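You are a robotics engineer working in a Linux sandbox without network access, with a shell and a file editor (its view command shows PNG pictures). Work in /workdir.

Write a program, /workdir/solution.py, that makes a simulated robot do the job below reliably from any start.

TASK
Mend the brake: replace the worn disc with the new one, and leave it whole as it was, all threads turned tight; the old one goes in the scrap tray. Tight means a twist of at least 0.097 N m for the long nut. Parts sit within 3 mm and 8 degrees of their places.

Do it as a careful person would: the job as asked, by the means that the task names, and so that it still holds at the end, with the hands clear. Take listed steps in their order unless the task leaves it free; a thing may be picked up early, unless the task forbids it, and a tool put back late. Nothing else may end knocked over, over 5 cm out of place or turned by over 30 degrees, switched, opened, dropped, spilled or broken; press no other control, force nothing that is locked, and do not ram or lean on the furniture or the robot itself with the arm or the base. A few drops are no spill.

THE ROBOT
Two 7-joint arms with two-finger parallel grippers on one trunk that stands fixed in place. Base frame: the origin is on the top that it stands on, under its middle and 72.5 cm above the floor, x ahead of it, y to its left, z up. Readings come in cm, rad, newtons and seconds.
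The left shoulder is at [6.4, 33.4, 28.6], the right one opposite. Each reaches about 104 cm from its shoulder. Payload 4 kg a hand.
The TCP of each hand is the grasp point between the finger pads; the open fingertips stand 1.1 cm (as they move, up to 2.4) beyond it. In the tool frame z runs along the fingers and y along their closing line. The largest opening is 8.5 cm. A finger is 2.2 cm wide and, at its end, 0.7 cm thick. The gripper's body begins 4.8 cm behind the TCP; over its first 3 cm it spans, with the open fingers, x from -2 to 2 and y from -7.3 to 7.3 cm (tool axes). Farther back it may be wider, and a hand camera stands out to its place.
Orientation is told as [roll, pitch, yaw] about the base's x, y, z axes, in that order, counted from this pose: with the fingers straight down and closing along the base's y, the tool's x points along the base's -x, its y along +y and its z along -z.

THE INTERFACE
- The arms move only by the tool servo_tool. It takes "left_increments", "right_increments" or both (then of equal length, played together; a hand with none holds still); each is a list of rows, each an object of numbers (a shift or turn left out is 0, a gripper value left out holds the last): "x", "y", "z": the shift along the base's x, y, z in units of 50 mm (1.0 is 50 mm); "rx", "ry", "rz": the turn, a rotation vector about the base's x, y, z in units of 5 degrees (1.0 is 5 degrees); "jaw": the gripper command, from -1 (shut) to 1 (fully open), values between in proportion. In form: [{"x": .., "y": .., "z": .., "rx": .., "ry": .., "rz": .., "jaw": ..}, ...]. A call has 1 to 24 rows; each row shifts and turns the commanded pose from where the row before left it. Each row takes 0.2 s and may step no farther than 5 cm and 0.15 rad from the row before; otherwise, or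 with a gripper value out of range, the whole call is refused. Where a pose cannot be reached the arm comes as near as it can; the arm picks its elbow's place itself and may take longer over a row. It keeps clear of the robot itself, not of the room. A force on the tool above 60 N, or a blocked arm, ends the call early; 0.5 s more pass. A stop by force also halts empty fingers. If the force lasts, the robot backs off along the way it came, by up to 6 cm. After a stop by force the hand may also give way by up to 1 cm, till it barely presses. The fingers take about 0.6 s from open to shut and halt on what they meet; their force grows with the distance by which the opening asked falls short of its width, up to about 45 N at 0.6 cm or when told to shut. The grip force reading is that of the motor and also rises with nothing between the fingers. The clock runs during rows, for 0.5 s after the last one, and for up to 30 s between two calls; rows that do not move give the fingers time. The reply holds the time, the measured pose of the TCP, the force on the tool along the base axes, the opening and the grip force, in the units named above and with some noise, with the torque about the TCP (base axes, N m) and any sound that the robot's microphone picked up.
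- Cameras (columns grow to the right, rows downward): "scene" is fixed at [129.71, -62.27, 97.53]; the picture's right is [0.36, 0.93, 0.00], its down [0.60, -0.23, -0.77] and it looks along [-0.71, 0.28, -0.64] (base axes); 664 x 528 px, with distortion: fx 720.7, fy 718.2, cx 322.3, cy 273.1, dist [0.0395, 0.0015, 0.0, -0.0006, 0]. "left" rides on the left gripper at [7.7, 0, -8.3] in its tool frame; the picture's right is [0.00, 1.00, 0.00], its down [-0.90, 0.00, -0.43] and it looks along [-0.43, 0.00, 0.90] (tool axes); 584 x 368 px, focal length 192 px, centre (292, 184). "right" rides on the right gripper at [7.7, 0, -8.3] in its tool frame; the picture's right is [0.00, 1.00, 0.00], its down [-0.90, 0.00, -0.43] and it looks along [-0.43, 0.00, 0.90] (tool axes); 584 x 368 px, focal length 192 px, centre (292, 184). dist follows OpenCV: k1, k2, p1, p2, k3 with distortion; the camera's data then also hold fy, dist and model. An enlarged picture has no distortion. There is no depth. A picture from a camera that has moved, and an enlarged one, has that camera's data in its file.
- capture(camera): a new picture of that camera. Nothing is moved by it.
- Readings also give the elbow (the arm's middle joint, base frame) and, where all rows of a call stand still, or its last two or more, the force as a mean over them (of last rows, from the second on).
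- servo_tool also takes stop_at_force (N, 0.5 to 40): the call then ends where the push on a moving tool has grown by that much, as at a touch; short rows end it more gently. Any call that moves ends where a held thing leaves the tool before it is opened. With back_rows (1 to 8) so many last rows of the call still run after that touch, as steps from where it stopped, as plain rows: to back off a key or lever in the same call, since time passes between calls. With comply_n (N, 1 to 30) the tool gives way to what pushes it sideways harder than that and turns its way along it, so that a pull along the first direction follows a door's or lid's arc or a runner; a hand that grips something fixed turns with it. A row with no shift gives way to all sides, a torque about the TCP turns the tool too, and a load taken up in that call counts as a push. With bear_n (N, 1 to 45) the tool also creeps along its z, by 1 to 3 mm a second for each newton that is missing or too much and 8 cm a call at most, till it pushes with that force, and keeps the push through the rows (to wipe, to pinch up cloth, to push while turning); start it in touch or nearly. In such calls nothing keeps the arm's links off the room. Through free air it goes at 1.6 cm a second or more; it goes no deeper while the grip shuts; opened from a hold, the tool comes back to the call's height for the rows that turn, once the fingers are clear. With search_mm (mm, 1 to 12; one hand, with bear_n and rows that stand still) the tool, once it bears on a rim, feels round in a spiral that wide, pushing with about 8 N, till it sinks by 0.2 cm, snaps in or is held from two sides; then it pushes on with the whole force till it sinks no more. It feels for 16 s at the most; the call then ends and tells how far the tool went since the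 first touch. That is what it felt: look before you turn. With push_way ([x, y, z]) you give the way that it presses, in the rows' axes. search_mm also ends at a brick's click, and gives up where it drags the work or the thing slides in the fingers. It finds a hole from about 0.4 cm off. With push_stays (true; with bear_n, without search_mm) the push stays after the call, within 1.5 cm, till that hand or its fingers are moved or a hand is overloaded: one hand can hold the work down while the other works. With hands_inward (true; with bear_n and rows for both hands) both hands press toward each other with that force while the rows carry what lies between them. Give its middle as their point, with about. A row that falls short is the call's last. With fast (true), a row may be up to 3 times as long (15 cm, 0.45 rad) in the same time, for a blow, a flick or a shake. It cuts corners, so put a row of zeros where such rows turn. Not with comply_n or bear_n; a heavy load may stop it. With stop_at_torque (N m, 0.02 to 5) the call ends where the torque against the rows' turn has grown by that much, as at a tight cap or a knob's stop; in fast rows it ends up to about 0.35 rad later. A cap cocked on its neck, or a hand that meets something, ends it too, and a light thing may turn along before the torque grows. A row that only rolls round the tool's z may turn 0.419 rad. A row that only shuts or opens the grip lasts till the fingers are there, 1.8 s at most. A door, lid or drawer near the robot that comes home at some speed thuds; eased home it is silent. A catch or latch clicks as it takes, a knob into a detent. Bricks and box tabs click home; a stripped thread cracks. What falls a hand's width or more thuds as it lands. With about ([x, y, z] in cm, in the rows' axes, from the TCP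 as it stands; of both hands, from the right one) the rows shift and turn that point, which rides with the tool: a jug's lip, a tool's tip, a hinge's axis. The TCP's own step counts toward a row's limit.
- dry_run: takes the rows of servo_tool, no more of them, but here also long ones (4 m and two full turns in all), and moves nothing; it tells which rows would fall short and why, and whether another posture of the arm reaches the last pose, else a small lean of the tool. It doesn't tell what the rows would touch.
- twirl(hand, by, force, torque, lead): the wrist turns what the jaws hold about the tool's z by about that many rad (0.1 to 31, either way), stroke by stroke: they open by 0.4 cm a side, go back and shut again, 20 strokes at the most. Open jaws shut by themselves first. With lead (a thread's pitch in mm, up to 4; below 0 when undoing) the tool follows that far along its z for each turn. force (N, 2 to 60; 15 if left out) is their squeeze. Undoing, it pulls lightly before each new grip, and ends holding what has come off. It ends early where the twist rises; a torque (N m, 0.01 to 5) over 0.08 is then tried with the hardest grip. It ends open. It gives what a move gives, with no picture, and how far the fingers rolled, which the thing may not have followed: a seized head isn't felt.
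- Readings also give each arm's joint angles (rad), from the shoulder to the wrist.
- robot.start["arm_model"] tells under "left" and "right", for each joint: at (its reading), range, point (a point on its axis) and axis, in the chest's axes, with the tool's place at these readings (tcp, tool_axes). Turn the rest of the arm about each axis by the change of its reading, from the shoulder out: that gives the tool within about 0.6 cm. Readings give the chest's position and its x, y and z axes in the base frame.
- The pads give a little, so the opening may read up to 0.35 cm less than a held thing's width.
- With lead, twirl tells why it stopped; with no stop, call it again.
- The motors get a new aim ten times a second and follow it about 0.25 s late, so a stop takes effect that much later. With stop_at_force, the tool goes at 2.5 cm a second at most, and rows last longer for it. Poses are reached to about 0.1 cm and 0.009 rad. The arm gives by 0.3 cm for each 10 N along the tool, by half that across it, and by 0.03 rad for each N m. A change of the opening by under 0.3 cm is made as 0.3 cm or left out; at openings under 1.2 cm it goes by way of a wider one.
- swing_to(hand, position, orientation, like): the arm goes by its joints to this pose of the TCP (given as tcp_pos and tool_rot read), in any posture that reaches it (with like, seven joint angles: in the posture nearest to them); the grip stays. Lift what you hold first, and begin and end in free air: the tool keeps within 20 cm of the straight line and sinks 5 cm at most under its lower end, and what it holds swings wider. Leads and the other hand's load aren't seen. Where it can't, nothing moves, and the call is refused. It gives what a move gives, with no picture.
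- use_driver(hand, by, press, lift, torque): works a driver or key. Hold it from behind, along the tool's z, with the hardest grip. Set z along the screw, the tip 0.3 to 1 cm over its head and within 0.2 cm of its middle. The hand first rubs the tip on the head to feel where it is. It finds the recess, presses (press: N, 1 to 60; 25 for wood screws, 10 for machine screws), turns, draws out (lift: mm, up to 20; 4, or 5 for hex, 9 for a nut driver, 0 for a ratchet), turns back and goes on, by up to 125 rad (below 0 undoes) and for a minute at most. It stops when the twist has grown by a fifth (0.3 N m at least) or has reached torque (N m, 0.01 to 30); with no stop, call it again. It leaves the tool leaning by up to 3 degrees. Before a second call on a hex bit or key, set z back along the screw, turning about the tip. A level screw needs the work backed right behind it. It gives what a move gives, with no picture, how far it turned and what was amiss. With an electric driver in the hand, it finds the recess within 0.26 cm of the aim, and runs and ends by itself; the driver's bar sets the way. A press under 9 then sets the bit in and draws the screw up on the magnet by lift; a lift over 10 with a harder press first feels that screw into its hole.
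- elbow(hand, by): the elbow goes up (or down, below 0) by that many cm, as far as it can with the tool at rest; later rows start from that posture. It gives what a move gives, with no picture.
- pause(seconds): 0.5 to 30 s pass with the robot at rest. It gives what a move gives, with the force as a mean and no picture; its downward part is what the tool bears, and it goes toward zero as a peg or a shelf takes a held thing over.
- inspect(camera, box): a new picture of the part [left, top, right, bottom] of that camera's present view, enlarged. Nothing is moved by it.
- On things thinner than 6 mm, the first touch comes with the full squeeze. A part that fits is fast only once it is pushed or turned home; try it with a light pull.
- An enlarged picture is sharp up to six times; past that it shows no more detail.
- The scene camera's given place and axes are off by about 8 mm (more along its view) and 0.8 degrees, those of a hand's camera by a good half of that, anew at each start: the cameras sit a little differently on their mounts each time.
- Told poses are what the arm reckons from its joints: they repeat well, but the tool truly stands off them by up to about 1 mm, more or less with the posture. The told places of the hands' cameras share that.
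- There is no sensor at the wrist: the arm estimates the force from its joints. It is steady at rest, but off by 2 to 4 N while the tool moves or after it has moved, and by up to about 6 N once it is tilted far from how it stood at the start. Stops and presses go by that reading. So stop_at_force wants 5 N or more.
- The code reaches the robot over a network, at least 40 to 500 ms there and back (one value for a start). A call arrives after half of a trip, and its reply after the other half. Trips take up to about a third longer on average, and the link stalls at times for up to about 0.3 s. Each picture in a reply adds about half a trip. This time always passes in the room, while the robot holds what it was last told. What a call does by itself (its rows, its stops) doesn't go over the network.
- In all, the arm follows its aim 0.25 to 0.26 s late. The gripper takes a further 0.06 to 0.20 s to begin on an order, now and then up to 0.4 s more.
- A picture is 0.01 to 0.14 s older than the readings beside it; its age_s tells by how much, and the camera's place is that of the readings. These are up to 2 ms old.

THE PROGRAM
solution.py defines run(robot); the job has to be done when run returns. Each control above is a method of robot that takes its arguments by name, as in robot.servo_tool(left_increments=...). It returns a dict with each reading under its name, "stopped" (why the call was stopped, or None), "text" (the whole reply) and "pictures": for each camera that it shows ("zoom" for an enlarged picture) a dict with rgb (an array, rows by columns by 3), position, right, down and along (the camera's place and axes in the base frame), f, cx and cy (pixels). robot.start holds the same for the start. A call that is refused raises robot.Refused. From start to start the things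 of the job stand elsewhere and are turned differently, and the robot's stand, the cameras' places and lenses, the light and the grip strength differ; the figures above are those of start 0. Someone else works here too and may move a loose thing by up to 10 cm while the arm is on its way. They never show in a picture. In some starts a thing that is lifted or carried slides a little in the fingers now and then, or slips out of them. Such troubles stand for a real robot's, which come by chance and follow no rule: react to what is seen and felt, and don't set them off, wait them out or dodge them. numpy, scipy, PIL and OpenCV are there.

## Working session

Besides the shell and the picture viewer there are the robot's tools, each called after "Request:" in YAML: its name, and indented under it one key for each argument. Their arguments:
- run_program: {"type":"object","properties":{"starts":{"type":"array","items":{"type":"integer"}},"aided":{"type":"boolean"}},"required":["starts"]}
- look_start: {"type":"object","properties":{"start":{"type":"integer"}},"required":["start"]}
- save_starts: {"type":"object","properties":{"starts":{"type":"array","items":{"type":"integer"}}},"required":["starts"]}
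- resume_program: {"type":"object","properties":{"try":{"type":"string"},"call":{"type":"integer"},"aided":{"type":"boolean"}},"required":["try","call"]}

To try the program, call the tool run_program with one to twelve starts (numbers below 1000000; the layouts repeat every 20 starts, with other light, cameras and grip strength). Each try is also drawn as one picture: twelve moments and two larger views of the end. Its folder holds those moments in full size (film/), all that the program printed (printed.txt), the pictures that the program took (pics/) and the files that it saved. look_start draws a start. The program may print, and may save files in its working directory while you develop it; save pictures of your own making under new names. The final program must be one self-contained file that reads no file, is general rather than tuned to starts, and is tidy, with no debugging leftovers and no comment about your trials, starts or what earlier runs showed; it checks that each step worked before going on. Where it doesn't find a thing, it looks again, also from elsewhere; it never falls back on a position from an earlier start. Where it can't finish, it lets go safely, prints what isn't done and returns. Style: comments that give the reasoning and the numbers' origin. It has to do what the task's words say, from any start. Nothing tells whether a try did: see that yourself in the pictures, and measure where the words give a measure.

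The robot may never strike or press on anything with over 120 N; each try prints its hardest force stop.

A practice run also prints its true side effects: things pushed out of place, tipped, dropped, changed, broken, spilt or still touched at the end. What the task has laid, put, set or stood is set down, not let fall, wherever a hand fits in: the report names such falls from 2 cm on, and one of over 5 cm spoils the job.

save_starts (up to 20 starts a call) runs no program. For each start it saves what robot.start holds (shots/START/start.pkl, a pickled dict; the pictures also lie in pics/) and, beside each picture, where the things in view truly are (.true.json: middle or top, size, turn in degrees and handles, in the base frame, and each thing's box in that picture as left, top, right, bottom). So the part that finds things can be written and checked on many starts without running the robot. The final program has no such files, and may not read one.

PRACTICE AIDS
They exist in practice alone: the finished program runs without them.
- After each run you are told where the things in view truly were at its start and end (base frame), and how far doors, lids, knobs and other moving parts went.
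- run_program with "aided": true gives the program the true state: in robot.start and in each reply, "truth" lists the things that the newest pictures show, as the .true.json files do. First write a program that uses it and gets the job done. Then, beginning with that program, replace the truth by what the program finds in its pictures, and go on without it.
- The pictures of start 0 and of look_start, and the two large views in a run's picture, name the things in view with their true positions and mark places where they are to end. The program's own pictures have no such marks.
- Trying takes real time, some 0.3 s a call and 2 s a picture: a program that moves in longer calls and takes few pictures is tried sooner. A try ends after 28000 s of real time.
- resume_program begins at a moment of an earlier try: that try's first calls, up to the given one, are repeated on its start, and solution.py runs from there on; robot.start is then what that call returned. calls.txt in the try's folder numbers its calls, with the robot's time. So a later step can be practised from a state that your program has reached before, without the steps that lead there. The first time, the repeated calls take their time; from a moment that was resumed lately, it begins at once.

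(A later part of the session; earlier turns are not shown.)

```bash
cd /workdir && ls && wc -l src/*.py && cat dev/hooks.py && cat build.sh
```

```text
build.sh
dev
lastrun.sh
off.sh
old
pics
runs
sheet.py
shots
solution.py
src
start0
summ.py
   101 src/a_head.py
   281 src/b_parts.py
   408 src/c_vision.py
   226 src/d_arm.py
   419 src/e_bench.py
   662 src/f_job.py
  2097 total


# ======== development hooks
import warnings; warnings.filterwarnings('ignore', 'Gimbal')
import pickle as _pk, time as _time, sys as _sys
np.set_printoptions(precision=3, suppress=True, linewidth=200)
LOG = []
_logf = open('log.txt', 'w')
def say(*a):
    print(*a, file=_logf, flush=True)
_truth = {}
def _note_truth(reply):
    """Tell how the things in view moved."""
    out = []
    for t in reply.get('truth') or []:
        if 'centre' in t and t['name'] != 'leaflet':
            out.append((t['name'].split()[-1] if t['name'] != 'new disc' else 'new', tuple(t['centre']), t['yaw'], t['tilt']))
    new = [o for o in out if o not in _truth]
    for o in out: _truth[o] = 1
    return new
_look = Arm.look
def _logged_look(self, point=None, half=None):
    v = _look(self, point, half)
    p = dict(v.picture); p['rgb'] = cv2.imencode('.png', v.rgb)[1].tobytes()
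    LOG.append(dict(picture=p, mount=self.mount.copy(), hand=v.hand, opening=v.opening, side=self.side,
                    holding=self.holding and self.holding.name, grasp=None if self.grasp is None else self.grasp.copy(),
                    truth=_last.get('truth'), where=_sys._getframe(1).f_code.co_name, time=self.reply['time'], point=point))
    say('   look', len(LOG) - 1, LOG[-1]['where'], _note_truth(_last) or '')
    return v
Arm.look = _logged_look
_last = {}
_count = [0]
class _Spy:
    def __init__(self, robot): self._r = robot
    def __getattr__(self, name):
        f = getattr(self._r, name)
        if name in ('start', 'Refused') or not callable(f): return f
        def call(**kw):
            _count[0] += 1
            try: r = f(**kw)
            except Exception as e:
                say('  REFUSED', name, str(e)[:300]); raise
            _last.clear(); _last.update(r)
            if name not in ('capture', 'inspect', 'dry_run'):
                side = kw.get('hand') or ('left' if 'left_increments' in kw else 'right')
                if name == 'pause': side = _JOB[0].arm.side if _JOB else 'right'
                g = lambda k: r[f'{side}_{k}']
                rows = kw.get(f'{side}_increments', [])
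                opts = {k: v for k, v in kw.items() if 'increments' not in k and k not in ('hand', 'position', 'orientation', 'like')}
                extra = [l[:150] for l in r['text'].split('\n') if not l.startswith(('left_', 'right_', 'chest', 'time', 'stopped')) and 'joints allow' not in l and l != r['stopped']]
                fr = _sys._getframe(1); names = []
                while fr and len(names) < 6:
                    if fr.f_code.co_name not in ('call', 'play', 'trace', '<lambda>', 'run', '<module>', 'wrapped') and fr.f_code.co_filename.endswith('solution.py'): names.append(fr.f_code.co_name)
                    fr = fr.f_back
                say(f"  #{_count[0]} {r['time']:.0f}s {'<'.join(names[:3])} n{len(rows)} {opts or ''} p{g('tcp_pos')} r{g('tool_rot')} F{g('ft_force')} o{g('opening')} q{np.round(g('joint angles'), 1).tolist()}".replace(', ', ','), (r['stopped'] or '')[:120], extra or '')
            return r
        return call
def _fmt(x):
    if isinstance(x, Thing): return x.name
    if isinstance(x, np.ndarray) and x.shape == (4, 4):
        return f"{np.round(place_of(x), 2).tolist()}@{np.degrees(Rotation.from_matrix(x[:3, :3]).as_euler('xyz'))[::-1].round(1).tolist()}".replace(', ', ',')
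    if isinstance(x, (tuple, list)): return '(' + ','.join(_fmt(y) for y in x[:4]) + ')'
    if isinstance(x, (float, np.floating)): return f'{x:.2f}'
    if isinstance(x, (bool, np.bool_, str, int)) or x is None: return str(x)
    return '.'
def _watch(cls, name, after=None):
    f = getattr(cls, name)
    def wrapped(self, *a, **k):
        t = _time.process_time()
        try: r = f(self, *a, **k)
        except Trouble as e:
            say(' TROUBLE in', name, e); raise
        say(f' {name}({",".join(_fmt(x) for x in a[:2] if isinstance(x, (Thing, str)))}) -> {_fmt(r)}', after(self, *a) if after else '')
        return r
    setattr(cls, name, wrapped)
_locate = locate
def locate(view, shape, guess, *a, **k):
    r = _locate(view, shape, guess, *a, **k)
    if _sys._getframe(1).f_code.co_name not in ('spot', 'attempt'): say('     locate', _fmt(r))
    return r
def _tell(name):
    f = globals()[name]
    def g(*a, **k):
        r = f(*a, **k); say('     ' + name, _fmt(r)); return r
    globals()[name] = g
_tell('spot')
_cred = Job.credible
def _credible(self, view, part, where, score):
    r = _cred(self, view, part, where, score)
    if score > 0.5: say('     locate_ credible', _fmt(where), f'{score:.2f}', r)
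    return r
Job.credible = _credible
_JOB = []
_init = Job.__init__
def _job_init(self, robot):
    _init(self, robot); _JOB.append(self)
Job.__init__ = _job_init
for _n in ('visit', 'pick', 'set_down', 'take_off', 'scrap', 'put_on', 'shift', 'drag', 'recover', 'park', 'withdraw'): _watch(Job, _n)
_watch(Job, 'hunt', lambda s, p: _fmt(p.pose))
_watch(Job, 'identify', lambda s, p, pt: f'{pt.round(1)} {_fmt(p.pose)} mounted {getattr(p, "mounted", 0)}')
_watch(Job, 'take_bearings', lambda s, p, v: _fmt(p.pose))
_cg = Job.check_grasp
def _check(self):
    before = self.arm.grasp.copy(); log = []
    global fit
    real = fit
    def spy(*a, **k):
        r = real(*a, **k); log.append(r); return r
    fit = spy
    try: _cg(self)
    finally: fit = real
    best = max(log, key=lambda r: r[1])
    say(' check_grasp', self.arm.holding.name, f'{log[0][1]:.2f}/{best[1]:.2f}', 'fit', _fmt(np.linalg.inv(self.arm.pose) @ best[0]), 'was', _fmt(before),
        'CHANGED ' + _fmt(self.arm.grasp) if apart(before, self.arm.grasp)[0] > 1e-6 else '')
Job.check_grasp = _check
_bh = Bench.best_hold
for _n in ('best_hold', 'best_goal', 'best_drag'): _watch(Bench, _n)
_wbh = Bench.best_hold
Bench.best_hold = lambda *a: (_bh if _sys._getframe(1).f_code.co_name == 'room_left' else _wbh)(*a)

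# state dumps for resuming: plain data only
def _dump(job, tag):
    if job.bench is None: return
    arm, b = job.arm, job.bench
    state = dict(call=_count[0], side=arm.side, mount=arm.mount, grasp=arm.grasp, aim=arm.aim,
                 holding=arm.holding and arm.holding.name, step=_step[0],
                 lie=next(((p.name, p.lies.index(arm.lie), arm.lie.grips.index(arm.grip)) for p in job.parts if arm.lie in p.lies and arm.grip in arm.lie.grips), None),
                 things={t.name: {k: v for k, v in vars(t).items() if k in ('pose', 'seat', 'mounted', 'lost_at', 'lost_yaw', 'handled')} for t in job.things},
                 bench={k: (v.astype(np.float16) if k.startswith('to_') else v) for k, v in vars(b).items() if k not in ('things', 'points')},
                 start={k: v for k, v in job.robot.start.items() if k in ('arm_model', 'chest position')},
                 size=arm.picture_size, focal=arm.focal)
    _pk.dump(state, open(f'state_{_count[0]}.pkl', 'wb')); say('STATE', tag, _count[0])
_step = [0]
_rec = Job.recover
def _recover(self):
    _dump(self, 'recover'); return _rec(self)
Job.recover = _recover
_fin = Job.finish
def _finish(self):
    _dump(self, 'finish'); return _fin(self)
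Job.finish = _finish
_persist = Job.persist
def _logged_persist(self, step, **k):
    say('STEP', _step[0], self.steps()[_step[0]][0])
    if _step[0] in (6, 7, 9, 12): _dump(self, 'step')
    r = _persist(self, step, **k); _step[0] += 1; return r
Job.persist = _logged_persist
def _restore(robot, path):
    s = _pk.load(open(path, 'rb'))
    class R:
        def __getattr__(self, n): return getattr(robot, n)
    r = R(); r.start = dict(robot.pause(seconds=0.5)); _count[0] = s['call'] + 1
    r.start.update(s['start']); pic = dict(rgb=np.zeros(s['size'][::-1] + (3,), np.uint8), f=s['focal'])
    r.start['pictures'] = dict(left=pic, right=pic)
    job = Job(r); arm = job.arm = job.arms[s['side'] == 'right']; job.spare = job.arms[s['side'] != 'right']
    arm.mount, arm.grasp, arm.aim = s['mount'], s['grasp'], s['aim']
    named = {t.name: t for t in job.things}
    for n, v in s['things'].items(): vars(named[n]).update(v)
    arm.holding = named.get(s['holding']); arm.lie = s['lie'] and named[s['lie'][0]].lies[s['lie'][1]]; arm.grip = arm.lie and arm.lie.grips[(s['lie'] + (0,))[2]]
    b = job.bench = Bench.__new__(Bench); vars(b).update(s['bench']); b.things = job.things
    b.stand = [(p, x, y, 6.5 if r == 8 else r, t) for p, x, y, r, t in b.stand]
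    b.to_unknown, b.to_edge = depth(b.to_unknown > 0), depth(b.to_edge > 0)
    xs, ys = np.meshgrid(*[np.arange(-MAP_HALF, MAP_HALF, CELL)] * 2, indexing="ij")
    b.points = b.motor + np.dstack([xs, ys, 0 * xs]); _step[0] = s['step']
    return job

# practice only: let a carried part fall now and then
CHAOS = dict(p=0.0, most=0, only=None)
_rng = np.random.default_rng()
_travel = Job.travel
def _chaos_travel(self, goal, opening=None):
    arm = self.arm
    names = [f.function for f in __import__('inspect').stack()[:8]]
    if (arm.holding and CHAOS['most'] > 0 and 'bring' in names and _rng.random() < CHAOS['p']
            and (not CHAOS['only'] or any(w in arm.holding.name for w in CHAOS['only']))):
        poses = self.bench.route(arm, goal, 2.5)
        if len(poses) > 3:
            CHAOS['most'] -= 1
            poses = poses[:_rng.integers(2, len(poses)) + 1]
            rows = [step_row(a, b) for a, b in zip([arm.aim] + poses, poses)]
            rows[-2].update(jaw_row(arm.grip.width + 1.2))
            say('CHAOS', arm.holding.name, _fmt(poses[-1] @ arm.grasp))
            arm.aim = poses[-1]; arm.play(rows + [jaw_row(0)] + [{}] * 4)
    return _travel(self, goal, opening)
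Job.travel = _chaos_travel
_run = run
def _finally():
    _pk.dump(LOG, open('log.pkl', 'wb')); say('cpu', _time.process_time())
def run(robot):
    try: _run(_Spy(robot))
    finally: _finally()
#!/bin/bash
# build.sh [dev]: joins the modules into solution.py
cd /workdir
if [ "$1" = dev ]; then cat src/*.py dev/hooks.py $2 > solution.py; else cat src/*.py > solution.py; fi
python3 -m py_compile solution.py && rm -rf __pycache__; wc -l solution.py; date
```

```bash
cd /workdir && cat src/f_job.py
```

```text
# ---------------------------------------------------------------- finding things

class Finder:
    """Knows the things of the job, and finds them with the working arm's camera."""

    def __init__(self, robot):
        self.robot = robot
        self.arms = [Arm(robot, side) for side in ("left", "right")]
        self.arm = self.spare = self.bench = None
        self.hood = Part("hood", HOOD_LIES, "green")
        self.nuts = [Part(f"long nut {k}", NUT_LIES, "yellow") for k in (1, 2, 3)]
        self.magnet = Part("magnet", MAGNET_LIES)
        self.worn = Part("worn disc", DISC_LIES)
        self.new = Part("new disc", DISC_LIES, "yellow")
        self.tray = Thing("scrap tray", TRAY, "red")
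        self.parts = [self.hood, *self.nuts, self.magnet, self.worn, self.new]
        self.things = self.parts + [self.tray]

    def travel(self, goal, opening=None):
        """Bring the hand to a pose by a way that clears all that is known."""
        arm = self.arm
        for attempt in range(2):
            why = arm.trace(self.bench.route(arm, goal, 2.5), opening)
            if not why and apart(goal, arm.pose)[0] < 1.0:
                return arm.go(goal) if apart(goal, arm.pose)[0] > 0.2 else None
            arm.aim = arm.pose
            if why and why != OUT_OF_REACH:         # it has met something
                break
        if flat(place_of(goal - arm.pose)) < 5:
            self.bench.refused.append(goal)
        raise Trouble(f"the hand can't get there: {why}")

    def others(self, thing):
        """The other parts whose places are known."""
        return [other for other in self.parts if other is not thing and other.pose is not None]

    def look(self, thing, point=None, half=None):
        """A view of a thing, with everything that may hide it as screens."""
        arm = self.arm
        view = arm.look(point, half)
        view.screens = [(PLATE, self.bench.plate)] + [
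            (other.shape, arm.pose @ arm.grasp if other is arm.holding else other.pose)
            for other in self.others(thing)]
        return view

    # The motor

    def survey(self):
        """Find the motor in the first pictures, or else in new ones from other bearings."""
        pictures = self.robot.start["pictures"].values()
        for bearing in (-0.5, 0.5, 0.0, None):
            for place in hood_candidates([View(picture) for picture in pictures])[:3]:
                with suppress(Trouble):
                    if self.visit(place):
                        return
            if bearing is None:
                raise Impasse("the motor is not to be seen")
            for arm in self.arms:
                arm.stand_by(bearing)
            pictures = [self.robot.capture(camera=name)["pictures"][name]
                        for name in ("scene", "left", "right")]

    def visit(self, place):
        """Look for the hood at a place; if it is there, calibrate on it and map the bench."""
        # 42 cm out lies the middle of the ring in which a hand can work upright.
        arm, spare = sorted(self.arms, key=lambda arm: abs(flat(place - arm.shoulder) - 42))
        self.arm, self.spare, yaw = arm, spare, arm.easy_yaw(place)
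        # The spare arm keeps its bearing, where the air is known to be free, or turns to
        # nearly straight ahead if that is farther from the motor.
        spare.stand_by(max(spare.bearing(place_of(spare.pose)), -0.175 * np.sign(spare.shoulder[1]),
                           key=lambda bearing: abs(wrap(bearing - spare.bearing(place)))))
        arm.rise(HIGH)
        if not arm.swing(pose(place + UP * HIGH, yaw)):
            arm.go(pose(place + UP * HIGH, yaw))
        views, sightings, overviews = [], [], []

        def sight_hood(half, span):
            # Uncalibrated, the hood may seem a centimetre too high or too low.
            view = arm.look(place + UP * 15, half)
            where, score = locate(view, HOOD, pose(place + UP * HOOD_SEAT), span,
                                  sigma=UPRIGHT, count=1, heights=np.arange(-1.6, 1.7, 0.4))
            if score > SEEN:
                views.append(view)
                sightings.append(where)
            return score > SEEN

        if not sight_hood(14, 6):
            return False
        place = place_of(sightings[0]) * [1, 1, 0]
        arm.go(pose(place + UP * HIGH, yaw - 1.3))
        overviews.append(arm.look())
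        for turn, z, back in ((-1.3, 25, 0), (0, 28, 6), (1.3, 24, 0)):
            arm.go(pose(place + UP * z + heading(yaw + turn) * back, yaw + turn))
            sight_hood(9, 2.5)
        arm.rise(HIGH)
        overviews.append(arm.look())
        mount, hood, score = calibrate(views, sightings)
        if len(views) < 3 or score < SEEN:
            return False
        arm.mount = mount
        for view in views + overviews:
            view.remount(mount)
        self.hood.mount(hood)
        plate, _ = locate(views[0], PLATE, at_height(hood, 0), 0.3)
        self.map_bench(plate, overviews)
        return True

    def map_bench(self, plate, overviews):
        """Find the new disc and the tray, with more views from beside the motor if need be."""
        arm, bearing = self.arm, self.arm.bearing(place_of(plate))
        for aside, turn in ((0.5, -1.3), (0.5, 1.3), (-0.5, 1.3), (-0.5, -1.3), (None, None)):
            self.new.pose, self.tray.pose = spot(self.new, overviews), spot(self.tray, overviews)
            if aside is None or not (self.new.pose is None or self.tray.pose is None):
                break
            point = arm.shoulder * [1, 1, 0] + heading(bearing + aside) * 48
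            with suppress(Trouble):
                arm.go(pose(point + UP * HIGH, arm.easy_yaw(point) + turn))
            overviews.append(arm.look())
        self.bench = Bench(plate, overviews, self.things, [arm.shoulder for arm in self.arms])

    def uncover(self, part, shape, z):
        """Find the part that has come to light on the motor's axis; gives the view of it."""
        arm, axis = self.arm, self.bench.motor
        for turn in (0.0, 1.0, -1.0):
            self.travel(pose(axis + UP * 21.5, arm.easy_yaw(axis) + turn), MAX_OPENING)
            view = arm.look(axis + UP * (z + 2), 6)
            where, score = locate(view, shape, pose(axis + UP * z), 0.3)
            if score > SEEN:
                part.mount(where)
                return view
        raise Trouble(f"the {part.name} is not to be seen on the motor")

    def find_clamp(self):
        view = self.uncover(self.magnet, CLAMPED_MAGNET, MAGNET_SEAT)
        self.bench.studs = list(carried(self.magnet.pose, STUDS))
        for nut, stud in zip(self.nuts, self.bench.studs):
            nut.mount(locate(view, NUT, at_height(pose(stud), NUT_SEAT), 0.15)[0])

    # Loose things

    def sight(self, thing, span=1.0):
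        """Look closely at a thing where it should be; if it is there, its pose is updated."""
        shape, lying = thing.outline, abs(thing.pose[2, 2]) < 0.5
        view = self.look(thing, shape.middle(thing.pose), shape.radius + span + 0.8)
        where, score = locate(view, shape, thing.pose, span, 0.0 if lying else np.pi)
        if score < SURE and shape.radius > 1 and not thing.mounted:
            # It may lean on something; a freer fit has to agree clearly better to count.
            leaning, better = fit([view], shape, where, ANYHOW, 0.3)
            if better > score + 0.15:
                where, score = leaning, better
        # Less will do for a loose thing that is found just where it was.
        seen = score > SEEN or (score > 0.4 and not thing.mounted and apart(where, thing.pose)[0] < 0.3)
        if seen:
            thing.pose = where
        return seen

    def viewpoints(self, point):
        """Bring the hand to one free pose after another that looks down on a point, and then
        on the bench round the motor."""
        arm, bench = self.arm, self.bench
        ring = [bench.motor + heading(arm.bearing(bench.motor) + k * QUARTER) * 20 for k in (1, -1, 0, 2)]
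        for place, turn in ([(point, turn) for turn in (0.0, 1.3, -1.3)]
                            + [(place, turn) for turn in (1.3, -1.3) for place in ring]):
            reach = np.clip(flat(place - arm.shoulder), 30, 58)
            place = arm.shoulder * [1, 1, 0] + heading(arm.bearing(place)) * reach
            hands = np.array([pose(place + UP * z, arm.easy_yaw(place) + turn) for z in (28, HIGH)])
            free = bench.room(hands, hand_spheres(MAX_OPENING), bench.solids() + bench.stand) > MARGIN
            # Each hand is some 20 cm across with its camera.
            if free.any() and flat(place - place_of(self.spare.pose)) > 27:
                with suppress(Trouble):
                    self.travel(hands[free.argmax()], None if arm.holding else MAX_OPENING)
                    yield

    def hunt(self, thing):
        """Find a thing that isn't where it was: from above that place, then from elsewhere."""
        if thing.pose is not None:
            thing.lose()
        last = self.bench.motor if thing.lost_at is None else thing.lost_at
        for _ in self.viewpoints(last):
            view = self.look(thing)
            if thing is self.tray:
                thing.pose = spot(thing, [view])
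            else:
                for point in self.clues(thing, view, last):
                    if self.identify(thing, point):
                        break
            if thing.pose is not None:
                return
        raise Impasse(f"the {thing.name} is not to be seen")

    def clues(self, part, view, last):
        """Points at which a wide view may show a part, the nearest to its last place first."""
        points = colour_spots(view, part, self.others(part)) if part.colour else []
        if part.shape is NUT:           # from right above, glare may leave it little colour
            points.append(last * [1, 1, 0] + UP * NUT.height / 2)
        else:
            for lie in (part.lies[0], part.lies[-1]):
                rest = shifted(part.shape.resting(lie.lean), last * [1, 1, 0])
                points += map(part.shape.middle, search(view, lie.shape, rest, 24, np.pi, count=2))
            points.append(self.bench.motor + UP * 14)
        kept = []
        for point in points:
            if all(flat(point - other) > 0.5 * part.shape.radius for other in kept):
                kept.append(point)
        return sorted(kept, key=lambda point: flat(point - last))[:7]

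    def identify(self, part, point):
        """Look for a part along the line of sight to a point. Tells if it is there."""
        bench, shape = self.bench, part.shape
        span = 1.5 + 0.4 * shape.radius
        view = self.look(part, point, shape.radius + span + 1)
        if shape is NUT:                # its colour marks it to within 0.4 cm
            spots = [spot for spot in colour_spots(view, part, self.others(part)) if flat(spot - point) < 3]
            if not spots:
                return False
            point, span = min(spots, key=lambda spot: flat(spot - point)), 0.8
        where, score = None, 0.0
        for method in (locate_resting, locate_askew):
            if score < SURE:
                where, score = likeliest([(where, score)] + [
                    result for floor in bench.floors(view, part, point)
                    for result in method(view, part, point, span, floor) if self.credible(view, part, *result)])
        if where is None:
            return False
        part.pose, middle = where, shape.middle(where)
        if score < SURE or not part.on_bench or min(
                bench.gap(middle, bench.solids(skip=part)), bench.to_unknown[bench.cell(middle)]) < shape.radius + 1:
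            self.take_bearings(part, view)
        if part.pose is not None:
            part.found()
        return part.pose is not None

    def credible(self, view, part, where, score):
        """Whether a fit may be the part: on the bench, of its colour, and not its twin or a
        poor likeness of something else that is known to be there."""
        middle, covered = part.shape.middle(where), view.silhouette(part.shape, where)
        if score < SEEN or not covered.any() or self.bench.to_edge[self.bench.cell(middle)] < 0:
            return False
        # The new disc's lining makes up 0.4 of it; the worn disc and the magnet show no yellow.
        coloured = (view.tint(part.colour or "yellow")[covered].sum()
                    > (0.35 if part.shape is NUT else 0.2) * (~view.glare()[covered]).sum())
        return coloured == bool(part.colour) and not any(
            (other.shape is part.shape or score < SURE)
            and np.linalg.norm(middle - other.shape.middle(other.pose)) < 1.1 for other in self.others(part))

    def take_bearings(self, part, first):
        """Fix a part's height and lean with a second view, since one tells them poorly.
        If no second view shows it, it is given up as a mistake."""
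        shape, seen, back = part.outline, part.pose, self.arm.aim
        part.pose = None
        for _ in islice(self.viewpoints(shape.middle(seen)), 4):
            if np.linalg.norm(place_of(self.arm.pose @ CAMERA) - first.eye) < 7:
                continue
            views = [first, self.look(part, shape.middle(seen), shape.radius + 3)]
            again, _ = locate(views[1], shape, seen, 2.0, 0.0, count=2)
            middle = triangulate(views, [shape.middle(seen), shape.middle(again)])
            where, score = fit(views, shape, shifted(seen, middle - shape.middle(seen)), ANYHOW)
            if all(self.credible(view, part, where, score) for view in views):
                sunk = part.shape.resting(lean_of(where))[2, 3] - where[2, 3]
                part.pose = shifted(where, UP * max(sunk, 0))       # nothing lies in the bench
                return
        self.travel(back)


# ---------------------------------------------------------------- handling them

class Handler(Finder):
    """Takes parts and sets them down."""

    def approach(self, part, hold):
        """Hover short of a hold and look. Unless the part has moved too far for that hold, go
        in until the hand is there or touches, and give the pose that it went for."""
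        arm, planned = self.arm, part.pose @ hold
        self.travel(planned @ pose(UP * HOVER), arm.grip.wide)
        if not self.sight(part, 0.3 if part.mounted else 1.2):
            part.lose()
            raise Trouble(f"the {part.name} is not where it was")
        hand = part.pose @ hold
        distance, angle = apart(planned, hand)
        if distance > 0.6 or angle > 0.2:
            return None
        arm.go(hand @ pose(UP * 3.0), exact=True)
        arm.lower(hand, step=0.5)
        return hand

    def pick(self, part, goals):
        """Grip a part so that it can be brought to one of the goals. Tells if there is such a hold."""
        arm = self.arm
        for attempt in range(6):
            best = self.bench.best_hold(arm, part, goals)
            if best is None:
                return False
< truncated lines 293-315 >
...p.linalg.inv(view.hand) @ locate_held(view, shape, expected)

    def lift(self):
        """Draw the held part straight up: off the motor's studs, or just clear of the bench."""
        arm, part = self.arm, self.arm.holding
        z = (arm.pose @ arm.grasp)[2, 3]
        arm.rise(arm.aim[2, 3] + max(STUD_TOP + 1.2 - z if z > 9 else 0.0, 1.5), step=0.6)
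        part.mounted = False
        self.check_grasp()

    def let_go(self):
        """Open the fingers and back off along them."""
        arm = self.arm
        if arm.holding:
            arm.release()
        arm.jaw(arm.grip.wide)
        arm.aim = arm.pose
        arm.go(arm.aim @ pose(UP * HOVER), step=1.5)

    def bring(self, target, above):
        """Carry the held part to some way above a pose, and see how it lies in the fingers.
        It stays clear of the things around until then, since it may have slid."""
        arm, bench = self.arm, self.bench
        hand = shifted(target, UP * above) @ np.linalg.inv(arm.grasp)
        z, = bench.safe_heights(hand[None], load_spheres(arm), bench.solids(skip=arm.holding))
        self.travel(at_height(hand, z))
        self.check_grasp()

    def set_down(self, target):
        """Stand the held part at a pose and let go of it. Tells if it came to rest there."""
        arm = self.arm
        self.bring(target, 3.0)
        hand = target @ np.linalg.inv(arm.grasp)
        above = at_height(hand, max(arm.z - 0.5, hand[2, 3] + 3.0))
        arm.go(above)
        if arm.lower(shifted(hand, UP * -2.5), step=0.4):
            early = arm.z - hand[2, 3]
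            if early < 0.55:
                arm.release().pose = target
                self.let_go()
                return True
            # Either something lies under it or it has sagged unseen; another place will tell.
            arm.grasp = np.linalg.inv(arm.pose) @ shifted(arm.pose @ arm.grasp, UP * -min(early, 1.5))
        arm.rise(above[2, 3], step=1.0)
        return False

    def park(self):
        """Set the held part down on the bare bench: nearer to upright if the hold allows."""
        arm, part, tried = self.arm, self.arm.holding, []
        for attempt in range(4):
            targets = (self.bench.best_goal(arm, self.bench.places(arm, part, lean, tried))
                       for lean in arm.lie.aims)
            target = next((target for target in targets if target is not None), None)
            if target is None:
                break
            if self.set_down(target):
                return self.sight(part) or self.hunt(part)
            tried.append(place_of(target))
        raise Impasse(f"there is no free place on the bench for the {part.name}")

    def drag(self, part):
        """Draw a part that can't be gripped into the open, with the shut fingertips on top of it."""
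        arm, best = self.arm, self.bench.best_drag(self.arm, part)
        if best is None:
            part.lose()                 # its pose may be wrong: it is to be looked at anew
            self.bench.refused.clear()
            raise Trouble(f"the {part.name} lies where the hand can't take it")
        arm.grip, (hand, way) = TOUCHING, best
        if self.approach(part, np.linalg.inv(part.pose) @ hand) is not None:
            if arm.lower(shifted(arm.aim, UP * -1.0)):
                arm.press([step_row(np.eye(4), pose(way / 10))] * 10, bear_n=TOUCH)
            arm.rise(arm.z + 1.0, step=0.5)
            self.let_go()
            self.hunt(part)

    def shift(self, part):
        """Move a part to a good place on the bench, righting it by one step if that can be done."""
        if any(self.pick(part, self.bench.places(self.arm, part, lean)) for lean in part.lie.aims):
            self.lift()
            self.park()
        else:
            self.drag(part)

    def take(self, part, goals):
        """Pick up a part with a hold that serves at a goal; if there is none as it lies,
        right it and move it to an easier place first."""
        if part.pose is None:
            self.hunt(part)
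        for attempt in range(10):
            if self.pick(part, goals):
                return self.lift()
            self.shift(part)
        raise Impasse(f"the {part.name} can't be brought to its place")

    def withdraw(self):
        """Bring the hand high over the motor, and the arm back into its easy posture."""
        arm, motor = self.arm, self.bench.motor
        goal = pose(motor + UP * HIGH, arm.easy_yaw(motor))
        try:
            self.travel(goal)
        except Trouble:
            arm.rise(HIGH)
        if arm.z > TALL + 5 and abs(arm.postures(goal)[0] - arm.read("joint angles")).max() > 1.0:
            arm.swing(goal)

    def free_hand(self):
        """Let go of a part that is in its place; lay down any other."""
        part = self.arm.holding
        if part and part.mounted:
            self.let_go()
        elif part:
            self.lift()
            self.park()


# ---------------------------------------------------------------- the job

THREAD_PITCH = 1.25     # mm
THREAD_TURN = 37.5      # rad from where a nut's thread takes to where it is tight
TIGHT = 0.097           # N m, as the task asks


def number_after(words, text):
    match = re.search(words + r" *(-?[\d.]*\d)", text)
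    return float(match.group(1)) if match else 0.0


class Job(Handler):
    def steps(self):
        """Each step goes by the present state of things, so it can be begun again."""
        return ([("find the motor", self.survey)]
                + [(f"take off the {part.name}", partial(self.take_off, part))
                   for part in (self.hood, *self.nuts, self.magnet)]
                + [("put the worn disc in the scrap tray", self.scrap)]
                + [(f"fit the {part.name}", partial(self.put_on, part))
                   for part in (self.new, self.magnet, *self.nuts, self.hood)])

    def persist(self, step, attempts=12):
        """Do a step; after any trouble, put things in order and begin it again."""
        for attempt in range(1, attempts + 1):
            try:
                if attempt > 1:
                    self.recover()
                return step()
            except Trouble as trouble:
                if isinstance(trouble, Impasse) or attempt == attempts:
                    raise
                print(f"Trying again: {trouble}.")

    def recover(self):
        """Empty the hand, find what is lost, and clear away what is in the way."""
        if self.bench is None:
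            return
        self.free_hand()
        self.withdraw()
        self.find_lost()
        for part in filter(self.in_the_way, self.parts):
            self.shift(part)
            self.find_lost()

    def find_lost(self):
        for part in [part for part in self.parts if part.lost]:
            with suppress(Impasse):     # it may come to light before it is needed
                self.hunt(part)
            # What has fallen may have struck others.
            place = part.lost_at if part.lost else place_of(part.pose)
            for other in self.others(part):
                if not other.mounted and flat(place_of(other.pose) - place) < other.shape.radius + 12:
                    with suppress(Impasse):
                        self.hunt(other)

    def in_the_way(self, part):
        """Whether a loose part lies on something else, or, being hollow, may hide what is lost."""
        if part.pose is None or part.mounted or part is self.worn and self.scrapped():
            return False
        return not part.on_bench or part is self.hood and any(
            other.lost and flat(other.lost_at - place_of(part.pose)) < HOOD.radius for other in self.parts)

    def finish(self):
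        """Leave with the hand empty and clear of the work."""
        arm = self.arm
        if self.bench is None:
            return
        with suppress(Trouble):
            self.free_hand()
        with suppress(Trouble):
            # With no proper place for it, a part is lowered onto whatever is below.
            if arm.holding and arm.lower(at_height(arm.aim, 2.0), step=0.5):
                self.let_go()
        with suppress(Trouble):
            self.withdraw()

    # Taking apart

    def take_off(self, part):
        if part.seat is None:
            self.find_clamp()
        if not part.mounted:
            return
        # A nut is first turned where it is.
        goals = (Goals(part.pose, lean=part.seat_lean) if part.shape is NUT
                 else self.bench.places(self.arm, part, 0.0))
        if not self.pick(part, goals):
            raise Impasse(f"the {part.name} is out of reach")
        if part.shape is NUT:
            self.unscrew(part)
        self.lift()
        self.park()

    def twirl(self, nut, **arguments):
        """One call's worth of strokes. Gives why it stopped and how far the fingers rolled."""
        arm = self.arm
        arm.holding = None              # the fingers open between strokes
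        reply = arm.call("twirl", hand=arm.side, **arguments)
        arm.aim = arm.pose
        nut.pose = arm.pose @ arm.grasp
        if abs(arm.read("opening") - arm.grip.width) < 0.3:
            arm.holding = nut
        return reply["stopped"] or "", abs(number_after("fingers rolled:", reply["text"]))

    def unscrew(self, nut):
        # The thread is six turns long, and a call makes two or three.
        for attempt in range(6):
            why, _ = self.twirl(nut, by=-31, lead=-THREAD_PITCH)
            if "come off" in why and self.arm.holding:
                return
            if "come off" in why or "left the tool" in why:
                break
        self.let_go()
        raise Trouble(f"the {nut.name} did not come off into the fingers")

    def scrapped(self):
        """Whether the worn disc lies flat on the tray's floor."""
        if self.worn.pose is None or self.tray.pose is None:
            return False
        x, y, z = carried(np.linalg.inv(self.tray.pose), DISC.middle(self.worn.pose))
        return abs(x) < TRAY_HALVES[0] - 3 and abs(y) < TRAY_HALVES[1] - 3 and z < 2.3

    def tray_places(self):
        """Goals on the tray's floor, 1.7 cm or more from its walls. Either side may be up."""
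        poses = np.array([pose((x, y, TRAY_FLOOR), yaw) @ DISC.resting(lean)
                          for x, y in ((0, 0), (2.2, 0), (-2.2, 0), (0, 1.2), (0, -1.2))
                          for yaw in ALL_ROUND for lean in (0.0, np.pi)])
        return Goals(self.tray.pose @ poses, -0.1 * np.linalg.norm(poses[:, :2, 3], axis=1), free=True)

    def scrap(self):
        arm, worn, tray = self.arm, self.worn, self.tray
        if worn.seat is None:
            self.uncover(worn, DISC, DISC_SEAT)
        if tray.pose is None:
            self.hunt(tray)
        if not self.scrapped():
            self.take(worn, self.tray_places())
        while arm.holding:
            target, before = self.bench.best_goal(arm, self.tray_places()), tray.pose
            if target is None:
                raise Trouble("the tray is out of reach with this hold")
            self.bring(target, 8.0)
            if not self.sight(tray, 2.0):
                self.hunt(tray)
            if apart(before, tray.pose)[0] < 1.0:
                if not self.set_down(tray.pose @ np.linalg.inv(before) @ target):
                    raise Trouble("the worn disc doesn't reach the tray's floor")
                if not self.sight(worn):
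                    self.hunt(worn)
        if not self.scrapped():
            raise Trouble("the worn disc is not in the tray")
        self.new.seat = worn.seat

    # Putting together

    def put_on(self, part):
        arm = self.arm
        self.take_off(part)             # an earlier attempt may have left it on badly
        # Hexagons go on any of six ways; hood and magnet go back just as they were.
        ways = 6 if part.shape.period == SIXTH else 1
        seats = Goals([turned(part.seat, k * SIXTH) for k in range(ways)], lean=part.seat_lean)
        self.take(part, seats)
        target = self.bench.best_goal(arm, seats)
        if target is not None:
            self.bring(target, STUD_TOP + 2.6 - target[2, 3])
            target = self.bench.best_goal(arm, seats)
        if target is None:
            raise Trouble(f"the {part.name} has slid too far in the fingers")
        self.seat(part, target)
        part.mounted = True
        if part.shape is NUT:
            self.tighten(part)
        self.let_go()
        part.pose = target
        if not (self.sight(part, 0.3) and part.in_place):
            part.lose()
            raise Trouble(f"the {part.name} is not in its place")

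    def seat(self, part, target):
        """Lower the held part into its place; a nut as far as its thread lets it."""
        arm = self.arm
        # A nut's thread takes 0.75 cm up, and it stands 1.45 cm up on the stud's tip. The
        # other parts stand 2 cm or more too high if they miss.
        rest, slack = (0.75, 0.35) if part.shape is NUT else (0.0, 0.4)
        hand = shifted(target, UP * rest) @ np.linalg.inv(arm.grasp)

        def home():
            return arm.z - hand[2, 3] < slack

        arm.go(at_height(target, STUD_TOP + 0.8) @ np.linalg.inv(arm.grasp), exact=True)
        arm.lower(shifted(hand, UP * -0.5), step=0.3)
        if not home():
            arm.press([{}, {}], bear_n=10, search_mm=4)
        if part is self.hood:
            # Its snap fit takes up to 30 N, and is heard.
            for attempt in range(3):
                arm.press([{}] * 12, bear_n=35)
                if "snap" in arm.reply["text"]:
                    return
            raise Trouble("the hood does not snap on")
        if not home():
            # A hexagon or three holes may also miss by their turn: rock it by 8 degrees.
            arm.press([{"rz": 0.4}] * 4 + [{"rz": -0.4}] * 8 + [{"rz": 0.4}] * 4, bear_n=8)
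        if not home():
            raise Trouble(f"the {part.name} does not go home")

    def tighten(self, nut):
        """Turn a nut down to twice the twist asked for. A weak grip slips round the hexagon
        before that, and a third over it is then enough. An early stop means a cocked nut."""
        total = 0.0
        while total < 1.6 * THREAD_TURN:
            why, rolled = self.twirl(nut, by=31, lead=THREAD_PITCH, torque=round(2 * TIGHT, 1))
            total += max(rolled, 1.0)
            tight = "torque asked" in why or number_after("slip, at about", why) > 1.33 * TIGHT
            if tight and total > 0.8 * THREAD_TURN:
                return
            if why:
                break
        self.let_go()
        raise Trouble(f"the {nut.name} does not turn tight")


def run(robot):
    job = Job(robot)
    steps = job.steps()
    for index, (_, step) in enumerate(steps):
        try:
            job.persist(step)
        except Trouble as trouble:
            print(f"Stopped: {trouble}. Not done: " + "; ".join(name for name, _ in steps[index:]))
            break
    job.finish()
```

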